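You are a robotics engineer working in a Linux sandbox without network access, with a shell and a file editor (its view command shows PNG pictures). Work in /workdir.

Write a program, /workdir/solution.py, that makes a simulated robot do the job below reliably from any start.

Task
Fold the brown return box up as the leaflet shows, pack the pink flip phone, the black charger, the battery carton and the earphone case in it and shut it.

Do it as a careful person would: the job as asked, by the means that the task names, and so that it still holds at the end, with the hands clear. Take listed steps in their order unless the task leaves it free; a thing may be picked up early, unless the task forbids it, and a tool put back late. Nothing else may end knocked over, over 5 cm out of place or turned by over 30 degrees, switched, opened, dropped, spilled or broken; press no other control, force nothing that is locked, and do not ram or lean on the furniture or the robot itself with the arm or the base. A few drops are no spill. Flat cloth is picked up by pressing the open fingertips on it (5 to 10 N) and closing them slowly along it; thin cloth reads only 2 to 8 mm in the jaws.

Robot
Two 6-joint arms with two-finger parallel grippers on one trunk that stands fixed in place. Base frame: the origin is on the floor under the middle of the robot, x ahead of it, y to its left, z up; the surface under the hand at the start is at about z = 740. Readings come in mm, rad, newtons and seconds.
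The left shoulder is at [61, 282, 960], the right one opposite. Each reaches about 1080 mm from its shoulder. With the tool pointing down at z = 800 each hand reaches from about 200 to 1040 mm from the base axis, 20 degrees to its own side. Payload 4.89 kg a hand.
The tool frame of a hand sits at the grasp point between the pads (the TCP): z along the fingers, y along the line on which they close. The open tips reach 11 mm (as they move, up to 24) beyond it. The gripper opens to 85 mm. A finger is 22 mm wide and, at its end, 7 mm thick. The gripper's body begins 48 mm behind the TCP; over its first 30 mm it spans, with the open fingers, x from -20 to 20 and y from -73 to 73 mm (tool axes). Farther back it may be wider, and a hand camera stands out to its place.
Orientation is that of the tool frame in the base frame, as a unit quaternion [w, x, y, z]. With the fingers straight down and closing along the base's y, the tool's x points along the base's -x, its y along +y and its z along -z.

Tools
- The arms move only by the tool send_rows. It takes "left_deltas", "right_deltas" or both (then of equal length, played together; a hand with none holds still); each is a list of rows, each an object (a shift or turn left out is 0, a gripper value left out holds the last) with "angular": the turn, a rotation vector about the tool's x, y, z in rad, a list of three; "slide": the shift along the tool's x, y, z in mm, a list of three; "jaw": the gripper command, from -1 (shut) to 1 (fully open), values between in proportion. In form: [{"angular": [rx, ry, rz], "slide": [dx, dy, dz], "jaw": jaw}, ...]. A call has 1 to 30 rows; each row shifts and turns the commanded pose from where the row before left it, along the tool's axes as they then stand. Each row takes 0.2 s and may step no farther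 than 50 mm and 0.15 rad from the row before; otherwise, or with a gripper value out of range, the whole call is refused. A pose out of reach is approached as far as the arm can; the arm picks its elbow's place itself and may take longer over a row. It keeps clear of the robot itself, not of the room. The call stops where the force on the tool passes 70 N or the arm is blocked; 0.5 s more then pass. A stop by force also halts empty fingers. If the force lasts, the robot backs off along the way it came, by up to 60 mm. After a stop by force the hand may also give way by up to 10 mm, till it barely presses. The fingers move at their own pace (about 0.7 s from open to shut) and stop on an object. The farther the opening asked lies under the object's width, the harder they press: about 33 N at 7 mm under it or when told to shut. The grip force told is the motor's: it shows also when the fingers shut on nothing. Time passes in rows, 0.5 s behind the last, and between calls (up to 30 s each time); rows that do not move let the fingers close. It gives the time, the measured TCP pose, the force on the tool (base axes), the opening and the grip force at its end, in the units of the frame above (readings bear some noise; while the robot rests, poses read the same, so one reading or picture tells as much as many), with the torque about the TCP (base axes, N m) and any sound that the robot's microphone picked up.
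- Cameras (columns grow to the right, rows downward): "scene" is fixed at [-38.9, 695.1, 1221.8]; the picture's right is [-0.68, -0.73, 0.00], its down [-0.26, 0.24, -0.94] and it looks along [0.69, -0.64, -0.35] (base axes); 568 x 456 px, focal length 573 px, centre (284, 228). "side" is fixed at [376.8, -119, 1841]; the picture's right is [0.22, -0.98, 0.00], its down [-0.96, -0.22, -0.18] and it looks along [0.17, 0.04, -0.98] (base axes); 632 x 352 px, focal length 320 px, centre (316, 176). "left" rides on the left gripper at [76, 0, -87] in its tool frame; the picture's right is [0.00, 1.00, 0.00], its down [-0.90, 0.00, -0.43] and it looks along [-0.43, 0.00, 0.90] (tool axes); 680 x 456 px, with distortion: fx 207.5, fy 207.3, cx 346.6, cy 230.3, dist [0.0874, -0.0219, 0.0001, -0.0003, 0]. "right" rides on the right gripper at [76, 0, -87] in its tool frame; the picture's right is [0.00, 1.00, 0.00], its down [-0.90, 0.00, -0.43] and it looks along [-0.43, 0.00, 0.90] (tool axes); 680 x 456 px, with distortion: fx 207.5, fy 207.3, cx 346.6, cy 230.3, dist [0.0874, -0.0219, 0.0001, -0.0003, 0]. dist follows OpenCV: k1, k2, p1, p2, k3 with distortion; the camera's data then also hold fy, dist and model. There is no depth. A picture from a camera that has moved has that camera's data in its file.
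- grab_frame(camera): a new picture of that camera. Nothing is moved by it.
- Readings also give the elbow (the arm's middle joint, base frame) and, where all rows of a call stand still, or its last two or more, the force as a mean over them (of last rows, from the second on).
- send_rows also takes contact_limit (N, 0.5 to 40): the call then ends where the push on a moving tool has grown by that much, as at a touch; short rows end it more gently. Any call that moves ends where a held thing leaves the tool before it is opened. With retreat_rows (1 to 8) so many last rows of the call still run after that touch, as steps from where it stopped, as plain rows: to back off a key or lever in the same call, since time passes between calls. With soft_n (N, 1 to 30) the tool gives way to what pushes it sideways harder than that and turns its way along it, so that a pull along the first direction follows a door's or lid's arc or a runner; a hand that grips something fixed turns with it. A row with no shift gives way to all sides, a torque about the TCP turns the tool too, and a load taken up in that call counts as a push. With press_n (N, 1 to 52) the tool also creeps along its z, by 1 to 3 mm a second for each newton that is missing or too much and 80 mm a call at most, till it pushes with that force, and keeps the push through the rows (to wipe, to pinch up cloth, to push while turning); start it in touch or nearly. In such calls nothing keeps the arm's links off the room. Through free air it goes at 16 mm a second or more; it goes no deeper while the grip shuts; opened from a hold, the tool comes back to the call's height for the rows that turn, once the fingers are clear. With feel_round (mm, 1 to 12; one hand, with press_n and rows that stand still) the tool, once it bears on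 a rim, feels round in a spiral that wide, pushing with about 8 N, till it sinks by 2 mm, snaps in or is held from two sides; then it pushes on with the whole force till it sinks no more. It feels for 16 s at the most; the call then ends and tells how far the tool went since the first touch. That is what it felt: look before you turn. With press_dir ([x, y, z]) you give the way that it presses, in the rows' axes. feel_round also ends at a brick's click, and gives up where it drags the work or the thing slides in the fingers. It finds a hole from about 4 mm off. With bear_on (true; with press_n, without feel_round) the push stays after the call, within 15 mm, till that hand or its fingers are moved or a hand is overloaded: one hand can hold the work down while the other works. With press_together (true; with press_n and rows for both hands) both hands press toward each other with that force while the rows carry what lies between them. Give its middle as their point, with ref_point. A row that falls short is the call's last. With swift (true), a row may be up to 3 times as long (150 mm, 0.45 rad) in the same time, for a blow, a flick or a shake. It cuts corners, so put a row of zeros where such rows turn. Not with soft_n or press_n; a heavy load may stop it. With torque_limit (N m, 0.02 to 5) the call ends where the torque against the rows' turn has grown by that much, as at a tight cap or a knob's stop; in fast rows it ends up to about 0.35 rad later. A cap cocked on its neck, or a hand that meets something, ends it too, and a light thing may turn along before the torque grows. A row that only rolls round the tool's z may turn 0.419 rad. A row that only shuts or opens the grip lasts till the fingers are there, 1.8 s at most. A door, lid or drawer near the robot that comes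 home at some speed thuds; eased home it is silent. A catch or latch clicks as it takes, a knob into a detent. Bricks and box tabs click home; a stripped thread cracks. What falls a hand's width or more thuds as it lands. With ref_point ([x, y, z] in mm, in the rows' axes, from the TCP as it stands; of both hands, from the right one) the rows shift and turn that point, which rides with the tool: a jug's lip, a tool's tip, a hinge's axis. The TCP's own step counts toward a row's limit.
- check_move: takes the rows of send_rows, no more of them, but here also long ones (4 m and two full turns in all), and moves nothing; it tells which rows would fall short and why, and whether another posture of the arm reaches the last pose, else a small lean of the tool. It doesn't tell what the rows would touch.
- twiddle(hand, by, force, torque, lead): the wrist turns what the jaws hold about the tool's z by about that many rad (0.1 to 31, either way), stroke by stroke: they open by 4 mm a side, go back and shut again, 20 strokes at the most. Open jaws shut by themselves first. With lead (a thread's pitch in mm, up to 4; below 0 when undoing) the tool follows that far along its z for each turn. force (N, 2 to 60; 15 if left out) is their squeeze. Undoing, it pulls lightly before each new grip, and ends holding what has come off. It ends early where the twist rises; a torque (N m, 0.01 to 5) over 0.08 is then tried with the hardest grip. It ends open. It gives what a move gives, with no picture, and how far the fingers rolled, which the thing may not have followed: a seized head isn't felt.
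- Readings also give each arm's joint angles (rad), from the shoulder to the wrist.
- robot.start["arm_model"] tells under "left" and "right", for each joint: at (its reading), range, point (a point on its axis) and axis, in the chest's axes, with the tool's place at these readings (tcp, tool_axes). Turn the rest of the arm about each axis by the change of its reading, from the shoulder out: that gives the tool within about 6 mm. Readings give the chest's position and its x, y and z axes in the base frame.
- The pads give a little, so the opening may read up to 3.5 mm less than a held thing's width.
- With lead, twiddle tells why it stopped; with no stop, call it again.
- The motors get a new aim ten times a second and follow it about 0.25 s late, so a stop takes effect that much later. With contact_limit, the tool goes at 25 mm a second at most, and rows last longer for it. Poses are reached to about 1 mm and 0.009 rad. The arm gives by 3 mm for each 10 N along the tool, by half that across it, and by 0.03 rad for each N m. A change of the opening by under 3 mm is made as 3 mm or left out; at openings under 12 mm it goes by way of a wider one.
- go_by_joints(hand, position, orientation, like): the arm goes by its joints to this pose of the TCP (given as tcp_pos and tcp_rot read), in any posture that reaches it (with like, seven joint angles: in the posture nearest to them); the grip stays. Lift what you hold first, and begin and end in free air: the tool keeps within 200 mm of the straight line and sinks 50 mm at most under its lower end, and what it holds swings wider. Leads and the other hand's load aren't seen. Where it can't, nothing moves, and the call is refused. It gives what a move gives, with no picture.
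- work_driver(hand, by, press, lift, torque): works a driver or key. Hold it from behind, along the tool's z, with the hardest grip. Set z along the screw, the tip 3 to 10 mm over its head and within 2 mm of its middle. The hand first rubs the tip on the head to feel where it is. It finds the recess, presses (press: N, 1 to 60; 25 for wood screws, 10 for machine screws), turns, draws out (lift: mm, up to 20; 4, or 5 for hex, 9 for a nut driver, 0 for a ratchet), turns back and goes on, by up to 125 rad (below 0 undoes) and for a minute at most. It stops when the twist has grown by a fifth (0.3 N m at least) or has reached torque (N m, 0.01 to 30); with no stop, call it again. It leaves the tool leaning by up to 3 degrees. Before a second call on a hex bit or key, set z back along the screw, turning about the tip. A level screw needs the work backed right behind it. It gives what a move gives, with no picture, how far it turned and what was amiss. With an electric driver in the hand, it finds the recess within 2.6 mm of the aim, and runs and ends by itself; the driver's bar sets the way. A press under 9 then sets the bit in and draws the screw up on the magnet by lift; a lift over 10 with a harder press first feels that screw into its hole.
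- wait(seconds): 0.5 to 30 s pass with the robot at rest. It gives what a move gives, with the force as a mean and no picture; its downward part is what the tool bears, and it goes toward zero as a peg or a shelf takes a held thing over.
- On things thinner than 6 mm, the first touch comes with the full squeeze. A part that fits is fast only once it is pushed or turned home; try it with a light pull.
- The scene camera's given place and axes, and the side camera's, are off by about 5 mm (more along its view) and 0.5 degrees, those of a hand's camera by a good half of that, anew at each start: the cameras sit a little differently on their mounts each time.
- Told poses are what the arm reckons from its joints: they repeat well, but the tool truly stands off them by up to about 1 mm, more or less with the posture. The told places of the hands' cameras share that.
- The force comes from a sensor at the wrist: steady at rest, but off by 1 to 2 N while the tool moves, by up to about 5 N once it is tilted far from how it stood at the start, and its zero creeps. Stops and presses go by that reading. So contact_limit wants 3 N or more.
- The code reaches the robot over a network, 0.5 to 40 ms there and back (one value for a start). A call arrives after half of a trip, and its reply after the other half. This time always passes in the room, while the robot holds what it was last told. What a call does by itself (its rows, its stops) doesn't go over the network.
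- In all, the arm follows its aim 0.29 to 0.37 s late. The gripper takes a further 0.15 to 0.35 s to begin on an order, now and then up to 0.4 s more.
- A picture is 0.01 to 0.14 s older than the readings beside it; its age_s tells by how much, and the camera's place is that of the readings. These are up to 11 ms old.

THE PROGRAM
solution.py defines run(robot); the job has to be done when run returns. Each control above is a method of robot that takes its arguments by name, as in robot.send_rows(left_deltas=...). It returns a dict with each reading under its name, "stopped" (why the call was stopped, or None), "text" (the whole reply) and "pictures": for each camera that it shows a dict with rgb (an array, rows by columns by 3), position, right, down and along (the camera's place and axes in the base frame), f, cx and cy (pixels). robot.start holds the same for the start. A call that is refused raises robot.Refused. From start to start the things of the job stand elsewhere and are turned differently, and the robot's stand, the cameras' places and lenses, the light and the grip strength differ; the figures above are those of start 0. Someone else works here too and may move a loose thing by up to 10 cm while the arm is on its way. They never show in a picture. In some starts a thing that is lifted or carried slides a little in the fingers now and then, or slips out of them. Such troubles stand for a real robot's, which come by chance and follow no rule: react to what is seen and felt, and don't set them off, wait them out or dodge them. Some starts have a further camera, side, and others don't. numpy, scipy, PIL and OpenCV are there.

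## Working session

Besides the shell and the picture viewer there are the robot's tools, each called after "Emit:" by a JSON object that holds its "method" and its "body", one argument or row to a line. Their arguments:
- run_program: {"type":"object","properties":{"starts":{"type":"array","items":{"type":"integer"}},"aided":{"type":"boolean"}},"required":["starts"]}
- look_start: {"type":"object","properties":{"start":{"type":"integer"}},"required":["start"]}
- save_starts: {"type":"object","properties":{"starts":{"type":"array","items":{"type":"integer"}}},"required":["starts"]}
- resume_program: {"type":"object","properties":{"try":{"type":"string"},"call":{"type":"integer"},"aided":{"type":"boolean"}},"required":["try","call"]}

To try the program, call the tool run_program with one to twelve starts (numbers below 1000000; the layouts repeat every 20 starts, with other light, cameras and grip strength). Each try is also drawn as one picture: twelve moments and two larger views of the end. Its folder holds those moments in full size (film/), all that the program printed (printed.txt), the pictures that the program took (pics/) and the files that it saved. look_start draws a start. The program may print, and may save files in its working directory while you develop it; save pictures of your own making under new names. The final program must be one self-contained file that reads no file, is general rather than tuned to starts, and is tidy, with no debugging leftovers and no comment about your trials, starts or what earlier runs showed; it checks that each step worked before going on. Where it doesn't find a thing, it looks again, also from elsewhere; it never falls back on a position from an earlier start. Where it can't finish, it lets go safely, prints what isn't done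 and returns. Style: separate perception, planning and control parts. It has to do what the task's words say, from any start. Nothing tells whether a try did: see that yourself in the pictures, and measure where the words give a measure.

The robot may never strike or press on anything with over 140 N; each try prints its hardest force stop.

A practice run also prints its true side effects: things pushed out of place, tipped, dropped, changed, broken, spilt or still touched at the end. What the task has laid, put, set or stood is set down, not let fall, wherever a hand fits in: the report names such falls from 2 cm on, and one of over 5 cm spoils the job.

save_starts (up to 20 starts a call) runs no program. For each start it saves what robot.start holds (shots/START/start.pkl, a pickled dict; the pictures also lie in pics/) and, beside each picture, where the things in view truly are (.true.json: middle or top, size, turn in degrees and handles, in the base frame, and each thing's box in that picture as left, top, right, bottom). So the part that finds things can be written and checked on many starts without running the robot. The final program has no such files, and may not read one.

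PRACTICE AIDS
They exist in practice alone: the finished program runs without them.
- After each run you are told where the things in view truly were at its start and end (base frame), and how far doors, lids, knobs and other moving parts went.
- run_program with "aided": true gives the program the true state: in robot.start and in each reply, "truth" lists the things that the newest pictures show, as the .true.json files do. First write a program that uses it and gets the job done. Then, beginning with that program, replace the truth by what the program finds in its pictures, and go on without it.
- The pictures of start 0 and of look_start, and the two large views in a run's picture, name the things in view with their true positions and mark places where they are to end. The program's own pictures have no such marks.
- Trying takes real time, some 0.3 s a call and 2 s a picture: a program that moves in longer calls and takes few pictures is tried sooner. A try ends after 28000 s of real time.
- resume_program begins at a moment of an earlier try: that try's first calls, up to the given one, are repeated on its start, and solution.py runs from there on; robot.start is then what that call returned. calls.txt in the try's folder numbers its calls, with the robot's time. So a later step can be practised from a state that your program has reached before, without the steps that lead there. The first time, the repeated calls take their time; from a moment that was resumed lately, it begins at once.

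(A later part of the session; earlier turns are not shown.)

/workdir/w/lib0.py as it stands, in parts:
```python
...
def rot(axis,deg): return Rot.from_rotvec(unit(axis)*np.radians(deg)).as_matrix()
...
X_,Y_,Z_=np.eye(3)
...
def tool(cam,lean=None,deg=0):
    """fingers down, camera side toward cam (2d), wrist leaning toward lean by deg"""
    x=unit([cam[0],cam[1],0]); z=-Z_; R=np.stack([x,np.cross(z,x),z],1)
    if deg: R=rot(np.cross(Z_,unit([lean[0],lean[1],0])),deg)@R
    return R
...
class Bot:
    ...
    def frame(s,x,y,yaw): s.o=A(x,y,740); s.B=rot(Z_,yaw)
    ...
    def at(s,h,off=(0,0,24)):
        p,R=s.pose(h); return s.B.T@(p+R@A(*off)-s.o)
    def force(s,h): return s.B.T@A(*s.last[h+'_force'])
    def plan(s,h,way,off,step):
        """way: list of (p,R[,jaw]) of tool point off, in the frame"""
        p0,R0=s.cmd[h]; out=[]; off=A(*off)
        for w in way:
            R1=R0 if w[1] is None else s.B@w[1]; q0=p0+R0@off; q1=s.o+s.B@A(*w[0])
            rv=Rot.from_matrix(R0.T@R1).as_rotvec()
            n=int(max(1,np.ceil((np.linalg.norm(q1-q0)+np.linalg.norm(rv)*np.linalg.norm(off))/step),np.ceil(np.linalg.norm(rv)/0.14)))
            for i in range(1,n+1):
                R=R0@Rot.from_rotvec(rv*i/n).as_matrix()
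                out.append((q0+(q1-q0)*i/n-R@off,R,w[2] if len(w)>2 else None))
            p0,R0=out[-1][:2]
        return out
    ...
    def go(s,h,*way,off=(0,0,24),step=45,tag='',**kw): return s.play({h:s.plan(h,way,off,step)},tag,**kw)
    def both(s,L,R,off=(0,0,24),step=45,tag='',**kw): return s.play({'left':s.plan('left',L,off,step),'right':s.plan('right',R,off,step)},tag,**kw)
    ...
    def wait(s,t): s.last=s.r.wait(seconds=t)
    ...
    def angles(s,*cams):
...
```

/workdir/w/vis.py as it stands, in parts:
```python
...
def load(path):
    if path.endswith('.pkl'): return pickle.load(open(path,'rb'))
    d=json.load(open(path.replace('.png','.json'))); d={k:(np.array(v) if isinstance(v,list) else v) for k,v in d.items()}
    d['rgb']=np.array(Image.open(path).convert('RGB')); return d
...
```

Emit:
{"method": "resume_program", "body": {
  "try": "005_start0",
  "call": 17,
  "aided": true
}}

```text
start 0: the program ran to its end; ended at 108 s after 33 calls; force stops 0; side effects: bx is still touched; picture: runs/006_start0/film.png
truly, at the start (base frame, mm): brown return box middle [544.0, -22.0, 741.0], turned -87.0 degrees; pink flip phone middle [618.0, 161.0, 749.0], turned -96.0 degrees; brown return box inside top [546.0, -22.0, 743.0], turned -87.0 degrees; black charger middle [689.0, 243.0, 751.0], turned 116.0 degrees; battery carton middle [734.0, -253.0, 748.0], turned 64.0 degrees; earphone case middle [453.0, -247.0, 750.0], turned 161.0 degrees; brown return box left back ear middle [627.0, 95.0, 741.0], turned to 0.0 degrees (shut 90.0, open 0.0); leaflet middle [929.0, 236.0, 873.0], turned -86.0 degrees; brown return box left lid wing middle [713.0, 89.0, 741.0], turned to 0.0 degrees (shut 90.0, open 0.0);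 brown return box left side middle [539.0, 91.0, 741.0], turned to 0.0 degrees (shut 90.0, open 0.0); brown return box right back ear middle [637.0, -131.0, 741.0], turned to 0.0 degrees (shut 90.0, open 0.0); brown return box right lid wing middle [722.0, -117.0, 741.0], turned to 0.0 degrees (shut 90.0, open 0.0); brown return box right side middle [549.0, -135.0, 741.0], turned to 0.0 degrees (shut 90.0, open 0.0); square speaker middle [712.0, -679.0, 777.0], turned -90.0 degrees; brown return box left front ear middle [449.0, 87.0, 741.0], turned to -0.0 degrees (shut 90.0, open 0.0); blue pin plug middle [750.0, 559.0, 744.0], turned -90.0 degrees
truly, at the end (base frame, mm): brown return box middle [546.0, -22.0, 741.0], turned -87.0 degrees; pink flip phone middle [618.0, 161.0, 749.0], turned -96.0 degrees; brown return box inside top [547.0, -22.0, 743.0], turned -87.0 degrees; black charger middle [689.0, 243.0, 751.0], turned 116.0 degrees; battery carton middle [734.0, -253.0, 748.0], turned 64.0 degrees; earphone case middle [453.0, -247.0, 750.0], turned 161.0 degrees; brown return box left side middle [539.0, 87.0, 754.0], turned to 34.8 degrees (shut 90.0, open 0.0); brown return box right side middle [552.0, -135.0, 742.0], turned to 0.0 degrees (shut 90.0, open 0.0); brown return box back wall middle [634.0, -17.0, 741.0], turned to 0.0 degrees (shut 90.0, open 0.0); brown return box front wall middle [457.0, -27.0, 742.0], turned to 0.0 degrees (shut 90.0, open 0.0); brown return box left back ear middle [627.0, 91.0, 754.0], turned to 0.0 degrees (shut 90.0, open 0.0); brown return box left front ear middle [449.0, 81.0, 754.0], turned to 0.0 degrees (shut 90.0, open 0.0); brown return box right back ear middle [639.0, -130.0, 742.0], turned to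 0.0 degrees (shut 90.0, open 0.0); brown return box right front ear middle [462.0, -140.0, 742.0], turned to 0.0 degrees (shut 90.0, open 0.0); brown return box wall top middle [433.0, -29.0, 742.0], turned to -0.0 degrees (shut 90.0, open 0.0); brown return box inner wall middle [408.0, -30.0, 742.0], turned to -0.0 degrees (shut 90.0, open 0.0)
truly, parts that move: brown return box left back ear turns from 90 (shut) to 0 (open) degrees: 0 at the start, 0 to 0 on the way, 0 at the end; brown return box left lid wing turns from 90 (shut) to 0 (open) degrees: 0 at the start, 0 to 0 on the way, 0 at the end; brown return box left side turns from 90 (shut) to 0 (open) degrees: 0 at the start, 0 to 75 on the way, 34.8 at the end; brown return box right back ear turns from 90 (shut) to 0 (open) degrees: 0 at the start, 0 to 0 on the way, 0 at the end; brown return box right lid wing turns from 90 (shut) to 0 (open) degrees: 0 at the start, 0 to 0 on the way, 0 at the end; brown return box right side turns from 90 (shut) to 0 (open) degrees: 0 at the start, 0 to 0 on the way, 0 at the end; brown return box left front ear turns from 90 (shut) to 0 (open) degrees: -0 at the start, -0 to -0 on the way, 0 at the end; brown return box back wall turns from 90 (shut) to 0 (open) degrees: -0 at the start, -0 to -0 on the way, 0 at the end
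a90 l [-103.4   -0.3   34.4] e [ 0.4 -0.3  0.1] F [0.4 0.1 0. ] g 0.0
  ANG 20.0 ls=35 ([545.0, -24.0, 741.0], -87.0, 0)
  ANG 21.5 ls=35 ([545.0, -24.0, 741.0], -87.0, 0)
a110 l [-91.5   0.2  32.8] e [1.  0.2 0. ] F [0.3 0.1 0.2] g 0.0
  ANG 24.0 ls=35 ([545.0, -24.0, 741.0], -87.0, 0)
  ANG 25.6 ls=35 ([545.0, -24.0, 741.0], -87.0, 0)
a130 l [-81.6  -0.4  27.4] e [ 0.7 -0.3 -0. ] F [0.1 0.3 0.6] g 0.0
  ANG 28.9 ls=35 ([545.0, -24.0, 741.0], -87.0, 0)
  ANG 30.8 ls=35 ([545.0, -24.0, 741.0], -87.0, 0)
a130 l [-81.1  -0.2  27.2] e [ 1.2 -0.2 -0.2] F [ 0.1 -0.1  0.3] g 0.0
[ 0.1 -0.1  0.1]
  ANG 44.5 ls=35 ([545.0, -23.0, 741.0], -87.0, 0)
  ANG 46.4 ls=35 ([545.0, -23.0, 741.0], -87.0, 0)
a150 l [-73.6  -0.1  18.7] e [ 1.  -0.1 -0.2] F [ 0.9 -0.2  0.4] g 0.0
  ANG 50.5 ls=35 ([545.0, -23.0, 741.0], -87.0, 0)
  ANG 52.7 ls=35 ([545.0, -23.0, 741.0], -87.0, 0)
a165 l [-70.8  -0.   10.8] e [ 0.2 -0.  -0.3] F [ 0.4 -0.1  0.2] g 0.0
  ANG 57.4 ls=35 ([545.0, -23.0, 741.0], -87.0, 0)
  ANG 59.8 ls=35 ([545.0, -23.0, 741.0], -87.0, 0)
a165 l [-70.4  -0.3  10.6] e [ 0.6 -0.2 -0.5] F [0.6 0.4 1.4] g 0.0
[0.5 0.8 1.2]
  ANG 75.0 ls=35 ([545.0, -23.0, 741.0], -87.0, 0)
  ANG 77.5 ls=35 ([545.0, -23.0, 741.0], -87.0, 0)
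  ANG 108.0 ls=35 ([546.0, -22.0, 741.0], -87.0, 0)
```

```bash
cd /workdir; cat > w/e3.py <<'E'
def run(robot):
    b=Bot(robot); b.frame(545,-23.3,-87.5)
    RL=tool([-1,0]); off=(-11,0,24)
    def P(a,r=33):
        a=np.radians(a); return (-91.5-r*np.cos(a)-1.3*np.sin(a),0,1.3+r*np.sin(a)-1.3*np.cos(a))
    b.go('left',((-140,0,14),RL),off=off)
    for amax,dw in ((90,0),(110,0),(130,0),(130,10),(150,0),(165,0),(165,10)):
        b.go('left',((-125,0,14),RL),*[(P(a),RL) for a in range(45,amax+1,10)],(P(amax),RL),off=off,step=10,tag=f'a{amax}')
        if dw: b.wait(dw); print(b.force('left'))
        b.angles('left')
        b.go('left',*[(P(a),RL) for a in range(amax,44,-15)],((-140,0,14),RL),off=off,step=20)
        b.angles('left')
    b.wait(30); b.angles('left')
E
cat w/lib0.py w/e3.py > solution.py
```

```text
(no output)
```

Emit:
{"method": "resume_program", "body": {
  "try": "005_start0",
  "call": 17,
  "aided": true
}}

```text
start 0: the program ran to its end; ended at 110 s after 33 calls; force stops 0; side effects: bx is still touched; picture: runs/007_start0/film.png
truly, at the start (base frame, mm): brown return box middle [544.0, -22.0, 741.0], turned -87.0 degrees; pink flip phone middle [618.0, 161.0, 749.0], turned -96.0 degrees; brown return box inside top [546.0, -22.0, 743.0], turned -87.0 degrees; black charger middle [689.0, 243.0, 751.0], turned 116.0 degrees; battery carton middle [734.0, -253.0, 748.0], turned 64.0 degrees; earphone case middle [453.0, -247.0, 750.0], turned 161.0 degrees; brown return box left back ear middle [627.0, 95.0, 741.0], turned to 0.0 degrees (shut 90.0, open 0.0); leaflet middle [929.0, 236.0, 873.0], turned -86.0 degrees; brown return box left lid wing middle [713.0, 89.0, 741.0], turned to 0.0 degrees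 (shut 90.0, open 0.0); brown return box left side middle [539.0, 91.0, 741.0], turned to 0.0 degrees (shut 90.0, open 0.0); brown return box right back ear middle [637.0, -131.0, 741.0], turned to 0.0 degrees (shut 90.0, open 0.0); brown return box right lid wing middle [722.0, -117.0, 741.0], turned to 0.0 degrees (shut 90.0, open 0.0); brown return box right side middle [549.0, -135.0, 741.0], turned to 0.0 degrees (shut 90.0, open 0.0); square speaker middle [712.0, -679.0, 777.0], turned -90.0 degrees; brown return box left front ear middle [449.0, 87.0, 741.0], turned to -0.0 degrees (shut 90.0, open 0.0); blue pin plug middle [750.0, 559.0, 744.0], turned -90.0 degrees
truly, at the end (base frame, mm): brown return box middle [546.0, -23.0, 741.0], turned -87.0 degrees; pink flip phone middle [618.0, 161.0, 749.0], turned -96.0 degrees; brown return box inside top [547.0, -23.0, 743.0], turned -87.0 degrees; black charger middle [689.0, 243.0, 751.0], turned 116.0 degrees; battery carton middle [734.0, -253.0, 748.0], turned 64.0 degrees; earphone case middle [453.0, -247.0, 750.0], turned 161.0 degrees; brown return box left side middle [541.0, 66.0, 763.0], turned to 95.4 degrees (shut 90.0, open 0.0); brown return box right side middle [552.0, -136.0, 742.0], turned to 0.0 degrees (shut 90.0, open 0.0); brown return box left back ear middle [621.0, 87.0, 764.0], turned to -42.9 degrees (shut 90.0, open 0.0); brown return box left front ear middle [457.0, 80.0, 765.0], turned to -42.8 degrees (shut 90.0, open 0.0); brown return box back wall middle [634.0, -18.0, 741.0], turned to 0.0 degrees (shut 90.0, open 0.0); brown return box front wall middle [458.0, -28.0, 742.0], turned to 0.0 degrees (shut 90.0, open 0.0); brown return box right back ear middle [639.0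, -131.0, 742.0], turned to 0.0 degrees (shut 90.0, open 0.0); brown return box right front ear middle [462.0, -141.0, 742.0], turned to 0.0 degrees (shut 90.0, open 0.0); brown return box wall top middle [433.0, -29.0, 742.0], turned to -0.0 degrees (shut 90.0, open 0.0); brown return box inner wall middle [408.0, -30.0, 742.0], turned to -0.0 degrees (shut 90.0, open 0.0)
truly, parts that move: brown return box left back ear turns from 90 (shut) to 0 (open) degrees: 0 at the start, -75.4 to 0 on the way, -42.9 at the end; brown return box left lid wing turns from 90 (shut) to 0 (open) degrees: 0 at the start, 0 to 0 on the way, 0 at the end; brown return box left side turns from 90 (shut) to 0 (open) degrees: 0 at the start, 0 to 159.6 on the way, 95.4 at the end; brown return box right back ear turns from 90 (shut) to 0 (open) degrees: 0 at the start, 0 to 0 on the way, 0 at the end; brown return box right lid wing turns from 90 (shut) to 0 (open) degrees: 0 at the start, 0 to 0 on the way, 0 at the end; brown return box right side turns from 90 (shut) to 0 (open) degrees: 0 at the start, 0 to 0 on the way, 0 at the end; brown return box left front ear turns from 90 (shut) to 0 (open) degrees: -0 at the start, -75.5 to -0 on the way, -42.8 at the end; brown return box back wall turns from 90 (shut) to 0 (open) degrees: 0 at the start, 0 to 0 on the way, 0 at the end
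a90 l [-104.    -0.1   34.3] e [-0.1 -0.1  0. ] F [-3.5  1.6 -0.9] g 0.0
  ANG 20.9 ls=90 ([545.0, -24.0, 741.0], -87.0, 0)
  ANG 22.8 ls=44 ([545.0, -24.0, 741.0], -87.0, 0)
a110 l [-92.6   0.3  32.9] e [-0.   0.3  0.1] F [-3.5  1.4  0.6] g 0.0
  ANG 25.6 ls=110 ([545.0, -24.0, 741.0], -87.0, 0)
  ANG 27.7 ls=55 ([545.0, -24.0, 741.0], -87.0, 0)
a130 l [-81.9   0.1  27.7] e [0.5 0.1 0.3] F [-3.4  1.3  2.3] g 0.0
  ANG 31.0 ls=131 ([545.0, -24.0, 741.0], -87.0, 0)
  ANG 33.2 ls=66 ([545.0, -24.0, 741.0], -87.0, 0)
a130 l [-81.9  -0.1  27.9] e [ 0.5 -0.1  0.5] F [-3.1 -0.3  1.5] g 0.0
[-3.   0.1  1.4]
  ANG 47.0 ls=132 ([545.0, -23.0, 741.0], -87.0, 0)
  ANG 49.2 ls=78 ([545.0, -23.0, 741.0], -87.0, 0)
a150 l [-77.2  -0.   22.8] e [-2.4 -0.   3.9] F [-10.5  -2.   10.1] g 0.0
  ANG 52.9 lbe=-17 lfe=-17 ls=143 ([545.0, -23.0, 741.0], -87.0, 0)
  ANG 55.6 lbe=-6 lfe=-6 ls=81 ([545.0, -23.0, 741.0], -87.0, 0)
a165 l [-73.7   0.   18. ] e [-2.5  0.1  6.9] F [-14.3  -6.5  18.7] g 0.0
  ANG 59.6 lbe=-46 lfe=-46 ls=152 ([545.0, -23.0, 741.0], -87.0, 0)
  ANG 62.5 lbe=-32 lfe=-32 ls=86 ([545.0, -23.0, 741.0], -87.0, 0)
a165 l [-71.5   0.1  14.6] e [-0.4  0.1  3.5] F [-9.  -2.2 10.6] g 0.0
[-8.2 -1.4 10.6]
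  ANG 77.1 lbe=-75 lfe=-76 ls=160 ([546.0, -23.0, 741.0], -87.0, 0)
  ANG 79.9 lbe=-43 lfe=-43 ls=95 ([546.0, -23.0, 741.0], -87.0, 0)
  ANG 110.5 lbe=-43 lfe=-43 ls=95 ([546.0, -23.0, 741.0], -87.0, 0)
```

```bash
cd /workdir; cat > w/e3.py <<'E'
def run(robot):
    b=Bot(robot); b.frame(545,-23.3,-87.5)
    RL=tool([-1,0]); off=(-11,0,24)
    def P(a,r=33):
        a=np.radians(a); return (-91.5-r*np.cos(a)-1.3*np.sin(a),0,1.3+r*np.sin(a)-1.3*np.cos(a))
    b.go('left',((-140,0,14),RL),off=off)
    t0=time.time()
    for amax,dw in ((130,0),(130,2),(130,4),(130,8),(130,16),(130,30),(130,90),(134,5),(137,5)):
        b.go('left',((-125,0,14),RL),*[(P(a),RL) for a in range(45,amax+1,15)],(P(amax),RL),off=off,step=15)
        d=dw
        while d>0: b.wait(min(d,30)); d-=30
        print(amax,dw,b.force('left'),time.time()-t0)
        if amax>130: b.angles('left')
        b.go('left',*[(P(a),RL) for a in range(amax,44,-30)],((-140,0,14),RL),off=off,step=30)
        b.angles('left')
    b.wait(30); b.wait(30); b.angles('left')
E
cat w/lib0.py w/e3.py > solution.py
```

```text
(no output)
```

Emit:
{"method": "resume_program", "body": {
  "try": "005_start0",
  "call": 17,
  "aided": true
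}}

```text
start 0: the program ran to its end; ended at 282 s after 43 calls; force stops 0; side effects: bx is still touched; picture: runs/008_start0/film.png
truly, at the start (base frame, mm): brown return box middle [544.0, -22.0, 741.0], turned -87.0 degrees; pink flip phone middle [618.0, 161.0, 749.0], turned -96.0 degrees; brown return box inside top [546.0, -22.0, 743.0], turned -87.0 degrees; black charger middle [689.0, 243.0, 751.0], turned 116.0 degrees; battery carton middle [734.0, -253.0, 748.0], turned 64.0 degrees; earphone case middle [453.0, -247.0, 750.0], turned 161.0 degrees; brown return box left back ear middle [627.0, 95.0, 741.0], turned to 0.0 degrees (shut 90.0, open 0.0); leaflet middle [929.0, 236.0, 873.0], turned -86.0 degrees; brown return box left lid wing middle [713.0, 89.0, 741.0], turned to 0.0 degrees (shut 90.0, open 0.0); brown return box left side middle [539.0, 91.0, 741.0], turned to 0.0 degrees (shut 90.0, open 0.0); brown return box right back ear middle [637.0, -131.0, 741.0], turned to 0.0 degrees (shut 90.0, open 0.0); brown return box right lid wing middle [722.0, -117.0, 741.0], turned to 0.0 degrees (shut 90.0, open 0.0); brown return box right side middle [549.0, -135.0, 741.0], turned to 0.0 degrees (shut 90.0, open 0.0); square speaker middle [712.0, -679.0, 777.0], turned -90.0 degrees; brown return box left front ear middle [449.0, 87.0, 741.0], turned to -0.0 degrees (shut 90.0, open 0.0); blue pin plug middle [750.0, 559.0, 744.0], turned -90.0 degrees
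truly, at the end (base frame, mm): brown return box middle [546.0, -22.0, 741.0], turned -87.0 degrees; pink flip phone middle [618.0, 161.0, 749.0], turned -96.0 degrees; brown return box inside top [547.0, -22.0, 743.0], turned -87.0 degrees; black charger middle [689.0, 243.0, 751.0], turned 116.0 degrees; battery carton middle [734.0, -253.0, 748.0], turned 64.0 degrees; earphone case middle [453.0, -247.0, 750.0], turned 161.0 degrees; brown return box left side middle [540.0, 73.0, 763.0], turned to 80.5 degrees (shut 90.0, open 0.0); brown return box right side middle [552.0, -135.0, 742.0], turned to 0.0 degrees (shut 90.0, open 0.0); brown return box back wall middle [634.0, -17.0, 741.0], turned to 0.0 degrees (shut 90.0, open 0.0); brown return box front wall middle [458.0, -28.0, 742.0], turned to 0.0 degrees (shut 90.0, open 0.0); brown return box left back ear middle [628.0, 78.0, 763.0], turned to -1.3 degrees (shut 90.0, open 0.0); brown return box left front ear middle [450.0, 68.0, 763.0], turned to -1.2 degrees (shut 90.0, open 0.0); brown return box right back ear middle [640.0, -130.0, 742.0], turned to 0.0 degrees (shut 90.0, open 0.0); brown return box right front ear middle [462.0, -140.0, 742.0], turned to 0.0 degrees (shut 90.0, open 0.0); brown return box wall top middle [433.0, -29.0, 742.0], turned to -0.0 degrees (shut 90.0, open 0.0); brown return box inner wall middle [408.0, -30.0, 742.0], turned to -0.0 degrees (shut 90.0, open 0.0)
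truly, parts that move: brown return box left back ear turns from 90 (shut) to 0 (open) degrees: 0 at the start, -2.2 to 0 on the way, -1.3 at the end; brown return box left lid wing turns from 90 (shut) to 0 (open) degrees: 0 at the start, 0 to 0 on the way, 0 at the end; brown return box left side turns from 90 (shut) to 0 (open) degrees: 0 at the start, 0 to 135.4 on the way, 80.5 at the end; brown return box right back ear turns from 90 (shut) to 0 (open) degrees: 0 at the start, 0 to 0 on the way, 0 at the end; brown return box right lid wing turns from 90 (shut) to 0 (open) degrees: 0 at the start, 0 to 0 on the way, 0 at the end; brown return box right side turns from 90 (shut) to 0 (open) degrees: 0 at the start, 0 to 0 on the way, 0 at the end; brown return box left front ear turns from 90 (shut) to 0 (open) degrees: -0 at the start, -2.2 to -0 on the way, -1.2 at the end; brown return box back wall turns from 90 (shut) to 0 (open) degrees: 0 at the start, 0 to 0 on the way, 0 at the end
130 0 [-3.9 -0.1  0.8] 4.443060874938965
  ANG 22.6 ls=65 ([545.0, -24.0, 741.0], -87.0, 0)
130 2 [-3.2  0.1  1. ] 15.646069765090942
  ANG 29.2 ls=74 ([545.0, -24.0, 741.0], -87.0, 0)
130 4 [-3.   1.2  1.7] 29.574207544326782
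  ANG 37.8 ls=76 ([545.0, -24.0, 741.0], -87.0, 0)
130 8 [-2.6 -0.2  2.2] 49.45474076271057
  ANG 50.4 ls=77 ([545.0, -23.0, 741.0], -87.0, 0)
130 16 [-2.6  0.5  1.3] 80.41398787498474
  ANG 71.0 ls=77 ([545.0, -23.0, 741.0], -87.0, 0)
130 30 [-2.7  1.3  1.2] 133.01560139656067
  ANG 105.6 ls=78 ([545.0, -23.0, 741.0], -87.0, 0)
130 90 [-2.8  0.2  1.2] 286.2143301963806
  ANG 201.2 ls=78 ([546.0, -23.0, 741.0], -87.0, 0)
134 5 [-2.8  0.6  2.1] 302.4710166454315
  ANG 209.2 ls=134 ([546.0, -23.0, 741.0], -87.0, 0)
  ANG 210.9 ls=79 ([546.0, -23.0, 741.0], -87.0, 0)
137 5 [-3.5 -0.8  2.7] 319.0409290790558
  ANG 219.1 lbe=-2 lfe=-2 ls=135 ([546.0, -23.0, 741.0], -87.0, 0)
  ANG 220.7 lbe=-1 lfe=-1 ls=80 ([546.0, -23.0, 741.0], -87.0, 0)
  ANG 281.7 lbe=-1 lfe=-1 ls=80 ([546.0, -22.0, 741.0], -87.0, 0)
```

```bash
cd /workdir; cat > w/kin.py <<'E'
import numpy as np, pickle
from scipy.spatial.transform import Rotation as Rot
S0=pickle.load(open('/workdir/shots/0/start.pkl','rb')); AM=S0['arm_model']; CH=np.array([0,0,960.])
J=[0,1,3,4,5,6]
def fk(h,q):
    m=AM[h]; R=np.eye(3); t=np.zeros(3); pts=[];axs=[]
    for k,j in enumerate(J):
        p=np.array(m['point'][j])+CH; a=np.array(m['axis'][j]); a=a/np.linalg.norm(a)
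        pts.append(R@p+t); axs.append(R@a)
        r=Rot.from_rotvec(a*(q[k]-m['at'][j])).as_matrix()
        t=t+R@(p-r@p); R=R@r
    return R@(np.array(m['tcp'])+CH)+t, R@np.array(m['tool_axes']).T, np.array(pts), np.array(axs)
def home(h): return np.array([AM[h]['at'][j] for j in J])
def ik(h,p,R,q=None):
    q=home(h) if q is None else q.copy()
    for it in range(300):
        p0,R0,pts,axs=fk(h,q)
        e=np.r_[(p-p0)/300,Rot.from_matrix(R@R0.T).as_rotvec()]
        if np.linalg.norm(e)<1e-4: break
        e*=min(1,0.15/np.linalg.norm(e))
        Jm=np.vstack([np.cross(axs,p0-pts).T/300,axs.T])
        q+=Jm.T@np.linalg.solve(Jm@Jm.T+1e-4*np.eye(6),e)
    return q,np.linalg.norm(e)<1e-3
def seg(a,b,r,n=None):
    n=n or max(2,int(np.linalg.norm(np.subtract(b,a))/r*2)+1)
    return np.c_[np.linspace(a,b,n),np.full(n,r)]
def reach(gap): return 11.2+np.sqrt(57.5**2-(gap/2-5.7)**2)-44
def grip(gap):
    z=reach(gap); g=gap/2; S=[]
    ph=0.8*(1-gap/85); dy=30.6+31.5*np.cos(ph)+3.76*np.sin(ph); dz=54.9+31.5*np.sin(ph)-3.76*np.cos(ph)-138.4
    for s in(1,-1):
        for x in(-7.5,0,7.5):
            S.append(seg((x,s*(g+3.5),z-3.5),(x,s*(g+3.5),z-38),3.5))
            S.append(seg((x,s*(g+5),z-12),(x,s*(g+9),z-38),4))
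            S.append(seg((x,s*(g+7.5),z-44.5),(x,s*(g+25.5),z-51),6))
            S.append(seg((x,s*(g+25.5),z-51),(x,s*dy,dz),6))
            S.append(seg((x,s*30.6,-83.5),(x,s*dy,dz),6))
        for x in(-13.5,0,13.5): S.append(seg((x,s*(g+7.5),z-44.5),(x,s*13.2,-77.5),6))
    S.append(seg((0,0,-105),(0,0,-150),38))
    S.append(seg((84,-8,-104),(84,8,-104),24)); S.append(seg((30,0,-112),(80,0,-112),9))
    return np.vstack(S)
def spheres(h,q,gap=0):
    p,R,pts,ax=fk(h,q); G=grip(gap); G[:,:3]=G[:,:3]@R.T+p
    z=R[:,2]; c3=p-242*z; c2=pts[4]; c1=pts[3]
    u=(c3-c2)/np.linalg.norm(c3-c2); v=(c2-c1)/np.linalg.norm(c2-c1)
    A=[seg(c3-20*z,c3+80*z,41),seg(c2-10*u,c3+10*u,41),seg(c1-20*v,c2,41),seg(pts[2],c1,39),seg(pts[2]+20*v,pts[2]+140*v,56),seg(pts[1],pts[2]+131*v,51)]
    return G,np.vstack(A)
def dist(a,b): return (np.linalg.norm(a[:,None,:3]-b[None,:,:3],axis=2)-a[:,None,3]-b[None,:,3]).min()
def pair(o,B,L,Rr):
    out=[];S=[]
    for h,(tip,R,gap) in(('left',L),('right',Rr)):
        R=B@R; p=o+B@np.array(tip,float)-R[:,2]*reach(gap); q,ok=ik(h,p,R); G,A=spheres(h,q,gap); S.append((G,A))
        out.append(f'{h[0]} ok={ok} q={np.round(q,2)} camz={(G[-20:,2]-G[-20:,3]).min()-740:.0f} armz={(A[:,2]-A[:,3]).min()-740:.0f}')
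    return f'gg={dist(S[0][0],S[1][0]):.0f} all={dist(np.vstack(S[0]),np.vstack(S[1])):.0f} | '+' | '.join(out)
E
cat > w/t1.py <<'E'
import sys; sys.path.insert(0,'w')
from kin import *
from lib0 import tool,rot,Z_
np.set_printoptions(precision=2)
o=np.array([570,-20,740.]); B=rot(Z_,-90)
print('side',pair(o,B,((-58,0,25),tool([-1,0]),0),((30,0,3),tool([0,-1],[1,0],25),0)))
print('side',pair(o,B,((-58,0,25),tool([-1,0]),0),((10,0,3),tool([0,-1],[1,0],20),0)))
print('side',pair(o,B,((-58,0,25),tool([-1,0]),0),((30,0,3),tool([1,0],[1,0],12),0)))
print('side',pair(o,B,((-58,0,25),tool([-1,0]),0),((45,0,3),tool([1,0],[1,0],8),0)))
print('ear',pair(o,B,((-50,-35,10),tool([-1,0]),0),((45,0,3),tool([1,0],[1,0],8),0)))
print('ear',pair(o,B,((-50,35,10),tool([-1,0]),0),((45,0,3),tool([1,0],[1,0],8),0)))
print('front',pair(o,B,((0,-55,25),tool([-1,0]),45),((20,40,3),tool([1,0],[0.5,1],25),0)))
print('front',pair(o,B,((0,-55,25),tool([-1,0]),45),((10,45,3),tool([0,1],[0.,1],15),0)))
print('front',pair(o,B,((0,-55,25),tool([-1,0]),45),((30,40,3),tool([1,1],[1,1],15),0)))
print('front',pair(o,B,((-15,-55,25),tool([-1,0]),45),((45,20,3),tool([1,0],[1,0.5],15),0)))
print('front',pair(o,B,((0,-165,0),tool([0,-1]),0),((45,20,3),tool([1,0],[1,0.5],15),0)))
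print('flap',pair(o,B,((-20,215,5),tool([0,1]),0),((30,130,3),tool([0,-1],[.7,-1],20),0)))
print('flap',pair(o,B,((-30,215,5),tool([-1,0]),0),((45,150,3),tool([1,0],[1,0],15),0)))
E
python3 w/t1.py
```

```text
side gg=45 all=45 | l ok=True q=[ 0.43  0.61  1.74  2.35  1.57 -1.14] camz=115 armz=169 | r ok=True q=[0.23 0.62 1.96 2.69 1.15 0.25] camz=79 armz=131
side gg=21 all=21 | l ok=True q=[ 0.43  0.61  1.74  2.35  1.57 -1.14] camz=115 armz=169 | r ok=True q=[0.3  0.63 1.9  2.64 1.24 0.32] camz=83 armz=137
side gg=42 all=42 | l ok=True q=[ 0.43  0.61  1.74  2.35  1.57 -1.14] camz=115 armz=169 | r ok=True q=[ 0.33  0.61  1.87  2.55  1.37 -1.24] camz=87 armz=144
side gg=47 all=47 | l ok=True q=[ 0.43  0.61  1.74  2.35  1.57 -1.14] camz=115 armz=169 | r ok=True q=[ 0.33  0.61  1.86  2.52  1.44 -1.24] camz=90 armz=147
ear gg=43 all=43 | l ok=True q=[ 0.47  0.6   1.82  2.42  1.57 -1.1 ] camz=100 armz=155 | r ok=True q=[ 0.33  0.61  1.86  2.52  1.44 -1.24] camz=90 armz=147
ear gg=43 all=43 | l ok=True q=[ 0.42  0.7   1.63  2.33  1.57 -1.15] camz=100 armz=155 | r ok=True q=[ 0.33  0.61  1.86  2.52  1.44 -1.24] camz=90 armz=147
front gg=19 all=19 | l ok=True q=[ 0.56  0.61  1.75  2.36  1.57 -1.02] camz=113 armz=168 | r ok=True q=[ 0.28  0.81  1.4   1.88  1.28 -1.34] camz=76 armz=131
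front gg=28 all=-7 | l ok=True q=[ 0.56  0.61  1.75  2.36  1.57 -1.02] camz=113 armz=168 | r ok=True q=[ 0.38  0.81  1.38  1.95  1.48 -2.78] camz=81 armz=142
front gg=30 all=29 | l ok=True q=[ 0.56  0.61  1.75  2.36  1.57 -1.02] camz=113 armz=168 | r ok=True q=[ 0.29  0.72  1.6   2.19  1.34 -2.08] camz=81 armz=142
front gg=43 all=43 | l ok=True q=[ 0.53  0.59  1.79  2.38  1.57 -1.04] camz=113 armz=168 | r ok=True q=[ 0.27  0.65  1.76  2.36  1.31 -1.31] camz=83 armz=142
front gg=112 all=83 | l ok=True q=[0.66 0.53 1.99 2.52 1.57 0.66] camz=90 armz=145 | r ok=True q=[ 0.27  0.65  1.76  2.36  1.31 -1.31] camz=83 armz=142
flap gg=67 all=65 | l ok=True q=[0.36 1.05 0.94 1.99 1.57 3.51] camz=95 armz=150 | r ok=True q=[0.3  0.77 1.7  2.8  1.47 0.32] camz=75 armz=137
flap gg=51 all=51 | l ok=True q=[ 0.35  1.04  0.96  2.    1.57 -1.22] camz=95 armz=150 | r ok=True q=[ 0.22  0.82  1.47  2.34  1.32 -1.34] camz=81 armz=142
```

```bash
cd /workdir; cat > w/steps.py <<'E'
HAND={-1:'left',1:'right'}
TH=1.25
def cs(a): a=np.radians(a); return np.cos(a),np.sin(a)
def hold(b,s,x,y,gap=40,lean=10,depth=11,z0=70):
    h=HAND[s]; R=tool([s,0],[s,0],lean); off=(0,0,reach(gap))
    z=2.5+11*np.sin(np.radians(lean))
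    b.go(h,((x,y,z0),R,gap),((x,y,z+4),R),off=off)
    b.go(h,((x-s*0*depth,y,z-depth),R),off=off,step=5,tag='hold')
def raise_panel(b,h,hinge,out,width,fold,dwell,r=None,R=None,half=11,z0=70):
    """hinge: xy on crease, out: unit xy from crease to the free edge"""
    out=A(out[0],out[1],0); H=A(hinge[0],hinge[1],0)
    R=tool(out) if R is None else R
    r=r or width-9
    def P(u,z): return (H+out*(u+half)+Z_*z,R,0)
    def edge(a,pre,drop):
        c,s=cs(a); return P(width*c+TH*s-pre,TH+width*s-TH*c-drop)
    def face(a):
        c,s=cs(a); return P(r*c+TH*s,TH+r*s-TH*c)
    b.go(h,P(width+6,z0),P(width+6,6))
    b.go(h,P(width+5,-0.5),P(width-5.5,-0.5),step=4,tag='edge')
    b.go(h,edge(5,5.5,0.5),edge(10,5.5,0.5),edge(16,5.5,0.5),edge(22,5,0.5),edge(28,4,0.5),P(width+4,width*0.45),P(width+4,2),
         edge(14,3,8),*[edge(a,3,7) for a in (22,30,40,50,60,70)],*[face(a) for a in np.linspace(85,fold,int((fold-85)/12)+2)],step=12,tag='fold')
    b.wait(dwell)
    b.go(h,*[face(a) for a in np.linspace(fold,95,3)[1:]],P(width*0.6,z0),step=25)
def ear(b,s,e,fold=150):
    h=HAND[s]; R=tool([s,0]); r=38; z=12
    def P(psi,zz=z):
        c,sn=cs(psi); return ((s*(93.6-r*sn),e*(63.5+r*c),zz),R,0)
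    end=fold-24
    b.go(h,P(-40,70),P(-40))
    b.go(h,*[P(a) for a in np.linspace(-20,end,9)],step=15,tag='ear')
    b.wait(1)
    p=A(*P(end)[0])
    b.go(h,(p+A(-s*8,0,0),R),(p+A(-s*8,0,58),R))
def up(b,h,z=90):
    p=b.at(h); b.go(h,((p[0],p[1],z),None))
E
cat > w/e4.py <<'E'
def run(robot):
    b=Bot(robot); b.frame(544,-22,-87.5)
    b.both([((-150,0,120),tool([-1,0]),0)],[((45,0,120),tool([1,0],[1,0],10),40)])
    hold(b,1,45,0)
    raise_panel(b,'left',(-91.5,0),(-1,0),43,133,3)
    b.angles('left')
    up(b,'right'); b.go('right',((150,0,90),tool([1,0]),0))
    hold(b,-1,-45,0)
    raise_panel(b,'right',(91.5,0),(1,0),43,133,3)
    ear(b,1,-1); ear(b,1,1)
    b.angles('right')
    up(b,'left'); b.go('left',((-130,0,90),tool([-1,0]),0))
    hold(b,1,45,0)
    ear(b,-1,1); ear(b,-1,-1)
    b.angles('left','side')
E
cat w/lib0.py w/steps.py w/e4.py > solution.py
```

```text
(no output)
```

Emit:
{"method": "run_program", "body": {
  "starts": [0],
  "aided": true
}}

```text
start 0: the program ran to its end; ended at 72 s after 41 calls; force stops 0; side effects: bx is still touched; picture: runs/009_start0/film.png
truly, at the start (base frame, mm): brown return box middle [544.0, -22.0, 741.0], turned -87.0 degrees; pink flip phone middle [618.0, 161.0, 749.0], turned -96.0 degrees; brown return box inside top [546.0, -22.0, 743.0], turned -87.0 degrees; black charger middle [689.0, 243.0, 751.0], turned 116.0 degrees; battery carton middle [734.0, -253.0, 748.0], turned 64.0 degrees; earphone case middle [453.0, -247.0, 750.0], turned 161.0 degrees; brown return box left back ear middle [627.0, 95.0, 741.0], turned to 0.0 degrees (shut 90.0, open 0.0); leaflet middle [929.0, 236.0, 873.0], turned -86.0 degrees; brown return box left lid wing middle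 [713.0, 89.0, 741.0], turned to 0.0 degrees (shut 90.0, open 0.0); brown return box left side middle [539.0, 91.0, 741.0], turned to 0.0 degrees (shut 90.0, open 0.0); brown return box right back ear middle [637.0, -131.0, 741.0], turned to 0.0 degrees (shut 90.0, open 0.0); brown return box right lid wing middle [722.0, -117.0, 741.0], turned to 0.0 degrees (shut 90.0, open 0.0); brown return box right side middle [549.0, -135.0, 741.0], turned to 0.0 degrees (shut 90.0, open 0.0); square speaker middle [712.0, -679.0, 777.0], turned -90.0 degrees; brown return box left front ear middle [449.0, 87.0, 741.0], turned to -0.0 degrees (shut 90.0, open 0.0); blue pin plug middle [750.0, 559.0, 744.0], turned -90.0 degrees
truly, at the end (base frame, mm): brown return box middle [541.0, -3.0, 741.0], turned -76.0 degrees; pink flip phone middle [593.0, 191.0, 749.0], turned -82.0 degrees; brown return box inside top [542.0, -3.0, 743.0], turned -76.0 degrees; black charger middle [689.0, 243.0, 751.0], turned 116.0 degrees; battery carton middle [734.0, -253.0, 748.0], turned 64.0 degrees; earphone case middle [453.0, -247.0, 750.0], turned 161.0 degrees; brown return box right side middle [567.0, -107.0, 756.0], turned to 42.2 degrees (shut 90.0, open 0.0); brown return box right front ear middle [495.0, -107.0, 775.0], turned to 76.8 degrees (shut 90.0, open 0.0); brown return box front wall middle [455.0, -25.0, 742.0], turned to 0.2 degrees (shut 90.0, open 0.0); brown return box right back ear middle [652.0, -86.0, 755.0], turned to -1.5 degrees (shut 90.0, open 0.0); brown return box left side middle [513.0, 107.0, 742.0], turned to 1.1 degrees (shut 90.0, open 0.0); brown return box back wall middle [626.0, 18.0, 742.0], turned to 0.1 degrees (shut 90.0, open 0.0);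 brown return box wall top middle [431.0, -31.0, 742.0], turned to -0.0 degrees (shut 90.0, open 0.0); brown return box left front ear middle [426.0, 84.0, 742.0], turned to 0.1 degrees (shut 90.0, open 0.0); brown return box inner wall middle [407.0, -37.0, 742.0], turned to -0.0 degrees (shut 90.0, open 0.0); brown return box left back ear middle [598.0, 128.0, 742.0], turned to 0.0 degrees (shut 90.0, open 0.0)
truly, parts that move: brown return box left back ear turns from 90 (shut) to 0 (open) degrees: 0 at the start, 0 to 0 on the way, 0 at the end; brown return box left lid wing turns from 90 (shut) to 0 (open) degrees: 0 at the start, 0 to 0 on the way, 0 at the end; brown return box left side turns from 90 (shut) to 0 (open) degrees: 0 at the start, 0 to 1.1 on the way, 1.1 at the end; brown return box right back ear turns from 90 (shut) to 0 (open) degrees: 0 at the start, -1.7 to 0 on the way, -1.5 at the end; brown return box right lid wing turns from 90 (shut) to 0 (open) degrees: 0 at the start, 0 to 0 on the way, 0 at the end; brown return box right side turns from 90 (shut) to 0 (open) degrees: 0 at the start, 0 to 131.6 on the way, 42.2 at the end; brown return box left front ear turns from 90 (shut) to 0 (open) degrees: -0 at the start, -0 to 0.1 on the way, 0.1 at the end; brown return box front wall turns from 90 (shut) to 0 (open) degrees: -0 at the start, -0 to 0.2 on the way, 0.2 at the end
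hold r [44.2  0.2  2.4] e [-0.4  0.2 11.4] F [ 2.9 -5.9 25.8] g 41.2
edge l [-144.3   -0.1    0.2] e [-3.8 -0.1  0.7] F [-14.7  -0.5   4.6] g 0.0
fold l [-80.2  -0.1  26.8] e [ 0.1 -0.1 -0.2] F [ 0.4 -0.   0.6] g 0.0
  ANG 19.5 ls=1 ([545.0, -23.0, 741.0], -87.0, 0)
hold l [-45.    1.1   2.5] e [-0.3  1.1 11.6] F [-1.9 -3.4 27.9] g 41.6
edge r [146.2  -0.5   0.3] e [ 5.8 -0.4  0.8] F [17.8  0.3  0.9] g 0.0
fold r [80.5 -0.2 28.8] e [ 0.3 -0.1  1.8] F [ 1.7 -0.4  2.5] g 0.0
ear r [ 62.7 -42.2  12.6] e [-0.1 -0.9  0.6] F [ 0.3 -1.3 -0.5] g 0.0
ear r [62.4 40.7 11.9] e [-0.4 -0.3 -0.1] F [-0.1 -0.5  0. ] g 0.0
  ANG 53.3 ls=1 rbe=-2 rfe=77 rs=42 ([540.0, -3.0, 741.0], -76.0, 0)
hold r [43.9  1.   2.4] e [-0.7  1.1 11.4] F [ 0.2 -3.8 26.2] g 42.0
ear l [-63.3  40.5  12.4] e [-0.4 -0.7  0.4] F [ 0.9  0.2 -0.2] g 0.0
ear l [-63.3 -41.6  12.3] e [-0.4 -0.4  0.3] F [ 0.9 -0.1  0.4] g 0.0
  ANG 72.2 ls=1 rbe=-2 rfe=77 rs=42 ([541.0, -3.0, 741.0], -76.0, 0)
```

```bash
cd /workdir; ls runs/009_start0/film runs/009_start0/pics; cat runs/009_start0/calls.txt | tr '\n' ';'; python3 -c "
from PIL import Image
import glob
fs=sorted(glob.glob('runs/009_start0/film/*.png'))
ims=[Image.open(f) for f in fs]; print(ims[0].size)
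ims=[i.crop((180,170,520,400)) for i in ims]
w,h=ims[0].size
M=Image.new('RGB',(w*4,h*3))
for i,im in enumerate(ims): M.paste(im,((i%4)*w,(i//4)*h))
M.save('w/a.png')"
```

```text
runs/009_start0/film:
00_0s.png
01_6s.png
02_15s.png
03_21s.png
04_27s.png
05_33s.png
06_45s.png
07_51s.png
08_57s.png
09_62s.png
10_69s.png
11_72s.png

runs/009_start0/pics:
000_left.json
000_left.png
000_right.json
000_right.png
000_scene.json
000_scene.png
000_side.json
000_side.png
011_left.json
011_left.png
035_right.json
035_right.png
051_left.json
051_left.png
052_side.json
052_side.png
1 3.1 s send_rows;2 4.5 s send_rows;3 6.4 s send_rows;4 7.9 s send_rows;5 9.5 s send_rows;6 14.6 s send_rows;7 18.1 s wait;8 19.5 s send_rows;9 19.5 s grab_frame;10 20.6 s send_rows;11 21.9 s send_rows;12 23.3 s send_rows;13 25.5 s send_rows;14 26.7 s send_rows;15 28.4 s send_rows;16 33.4 s send_rows;17 36.9 s wait;18 38.4 s send_rows;19 40.0 s send_rows;20 42.5 s send_rows;21 44.0 s wait;22 45.4 s send_rows;23 47.2 s send_rows;24 50.5 s send_rows;25 52.0 s wait;26 53.3 s send_rows;27 53.3 s grab_frame;28 54.4 s send_rows;29 55.4 s send_rows;30 56.9 s send_rows;31 58.1 s send_rows;32 59.8 s send_rows;33 62.2 s send_rows;34 63.7 s wait;35 65.1 s send_rows;36 67.0 s send_rows;37 69.4 s send_rows;38 70.9 s wait;39 72.2 s send_rows;40 72.2 s grab_frame;41 72.2 s grab_frame;(640, 400)
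```

View /workdir/w/a.png

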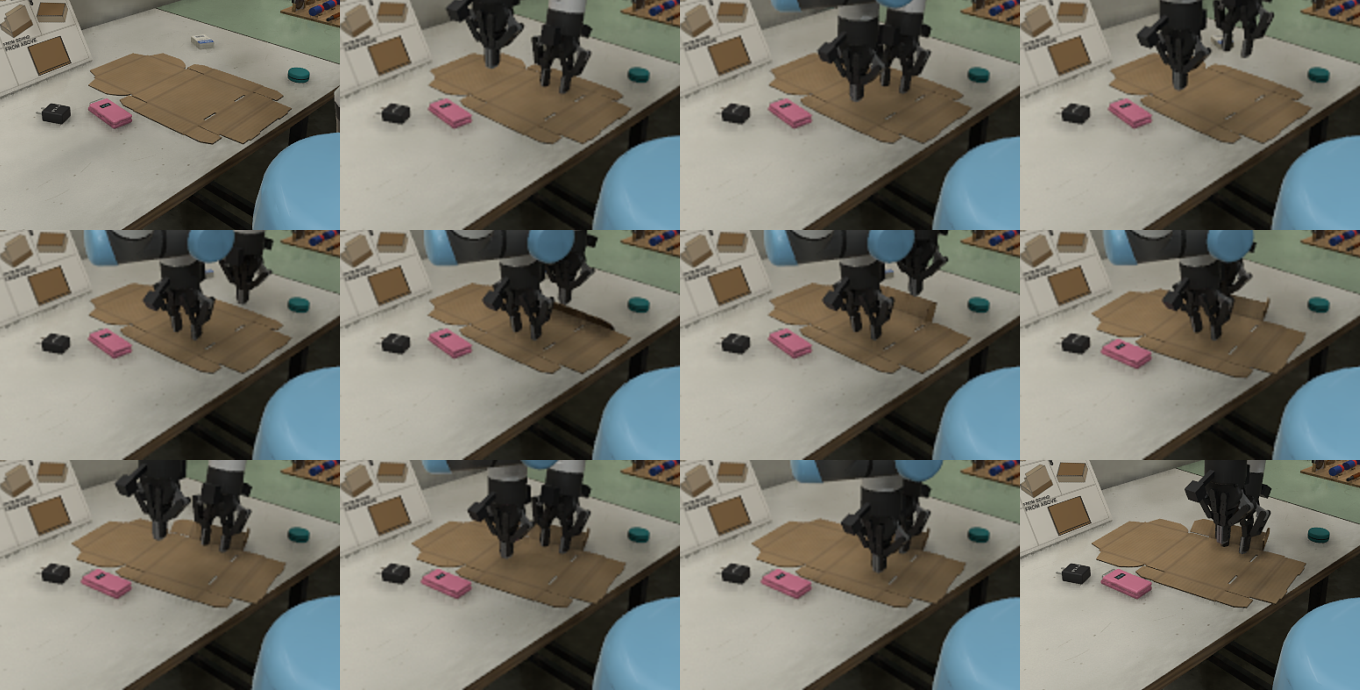

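```bash
cd /workdir; python3 - <<'E'
s=open('w/lib0.py').read()
s=s.replace("""            for i in range(1,n+1):
                R=R0@""","""            d=(q1-q0)/n
            if out and np.linalg.norm(d-dl)>14: out+=[out[-1]]*(1 if np.linalg.norm(d-dl)<35 else 2)
            dl=d
            for i in range(1,n+1):
                R=R0@""")
open('w/lib0.py','w').write(s)
E
cat > w/e5.py <<'E'
def run(robot):
    b=Bot(robot); b.frame(544,-22,-87.5)
    b.both([((-150,0,120),tool([-1,0]),0)],[((45,0,120),tool([1,0],[1,0],10),40)])
    hold(b,1,45,0)
    for name,R,gap,off in (('x',tool([-1,0],[1,0],3),0,(-11,0,24.2)),('back',tool([0,-1],[1,0],3),0,(0,-7,24.2)),('pad',tool([0,-1],[-1,0],4),60,(0,30,19.1))):
        b.go('left',((-145,-20,20),R,gap),((-145,-20,3),R),off=off)
        b.go('left',((-141,-20,-2),R),off=off,step=3)
        print(name,'table',b.at('left',off),b.force('left'))
        for z in (0.3,1.0,1.7,2.4):
            b.go('left',((-138,-20,z),R),((-131,-20,z),R),off=off,step=4)
            print(name,z,b.at('left',off),b.force('left'))
        b.go('left',((-145,-20,3),R),((-145,-20,20),R),off=off)
    b.angles('left')
E
cat w/lib0.py w/steps.py w/e5.py > solution.py
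```

```text
(no output)
```

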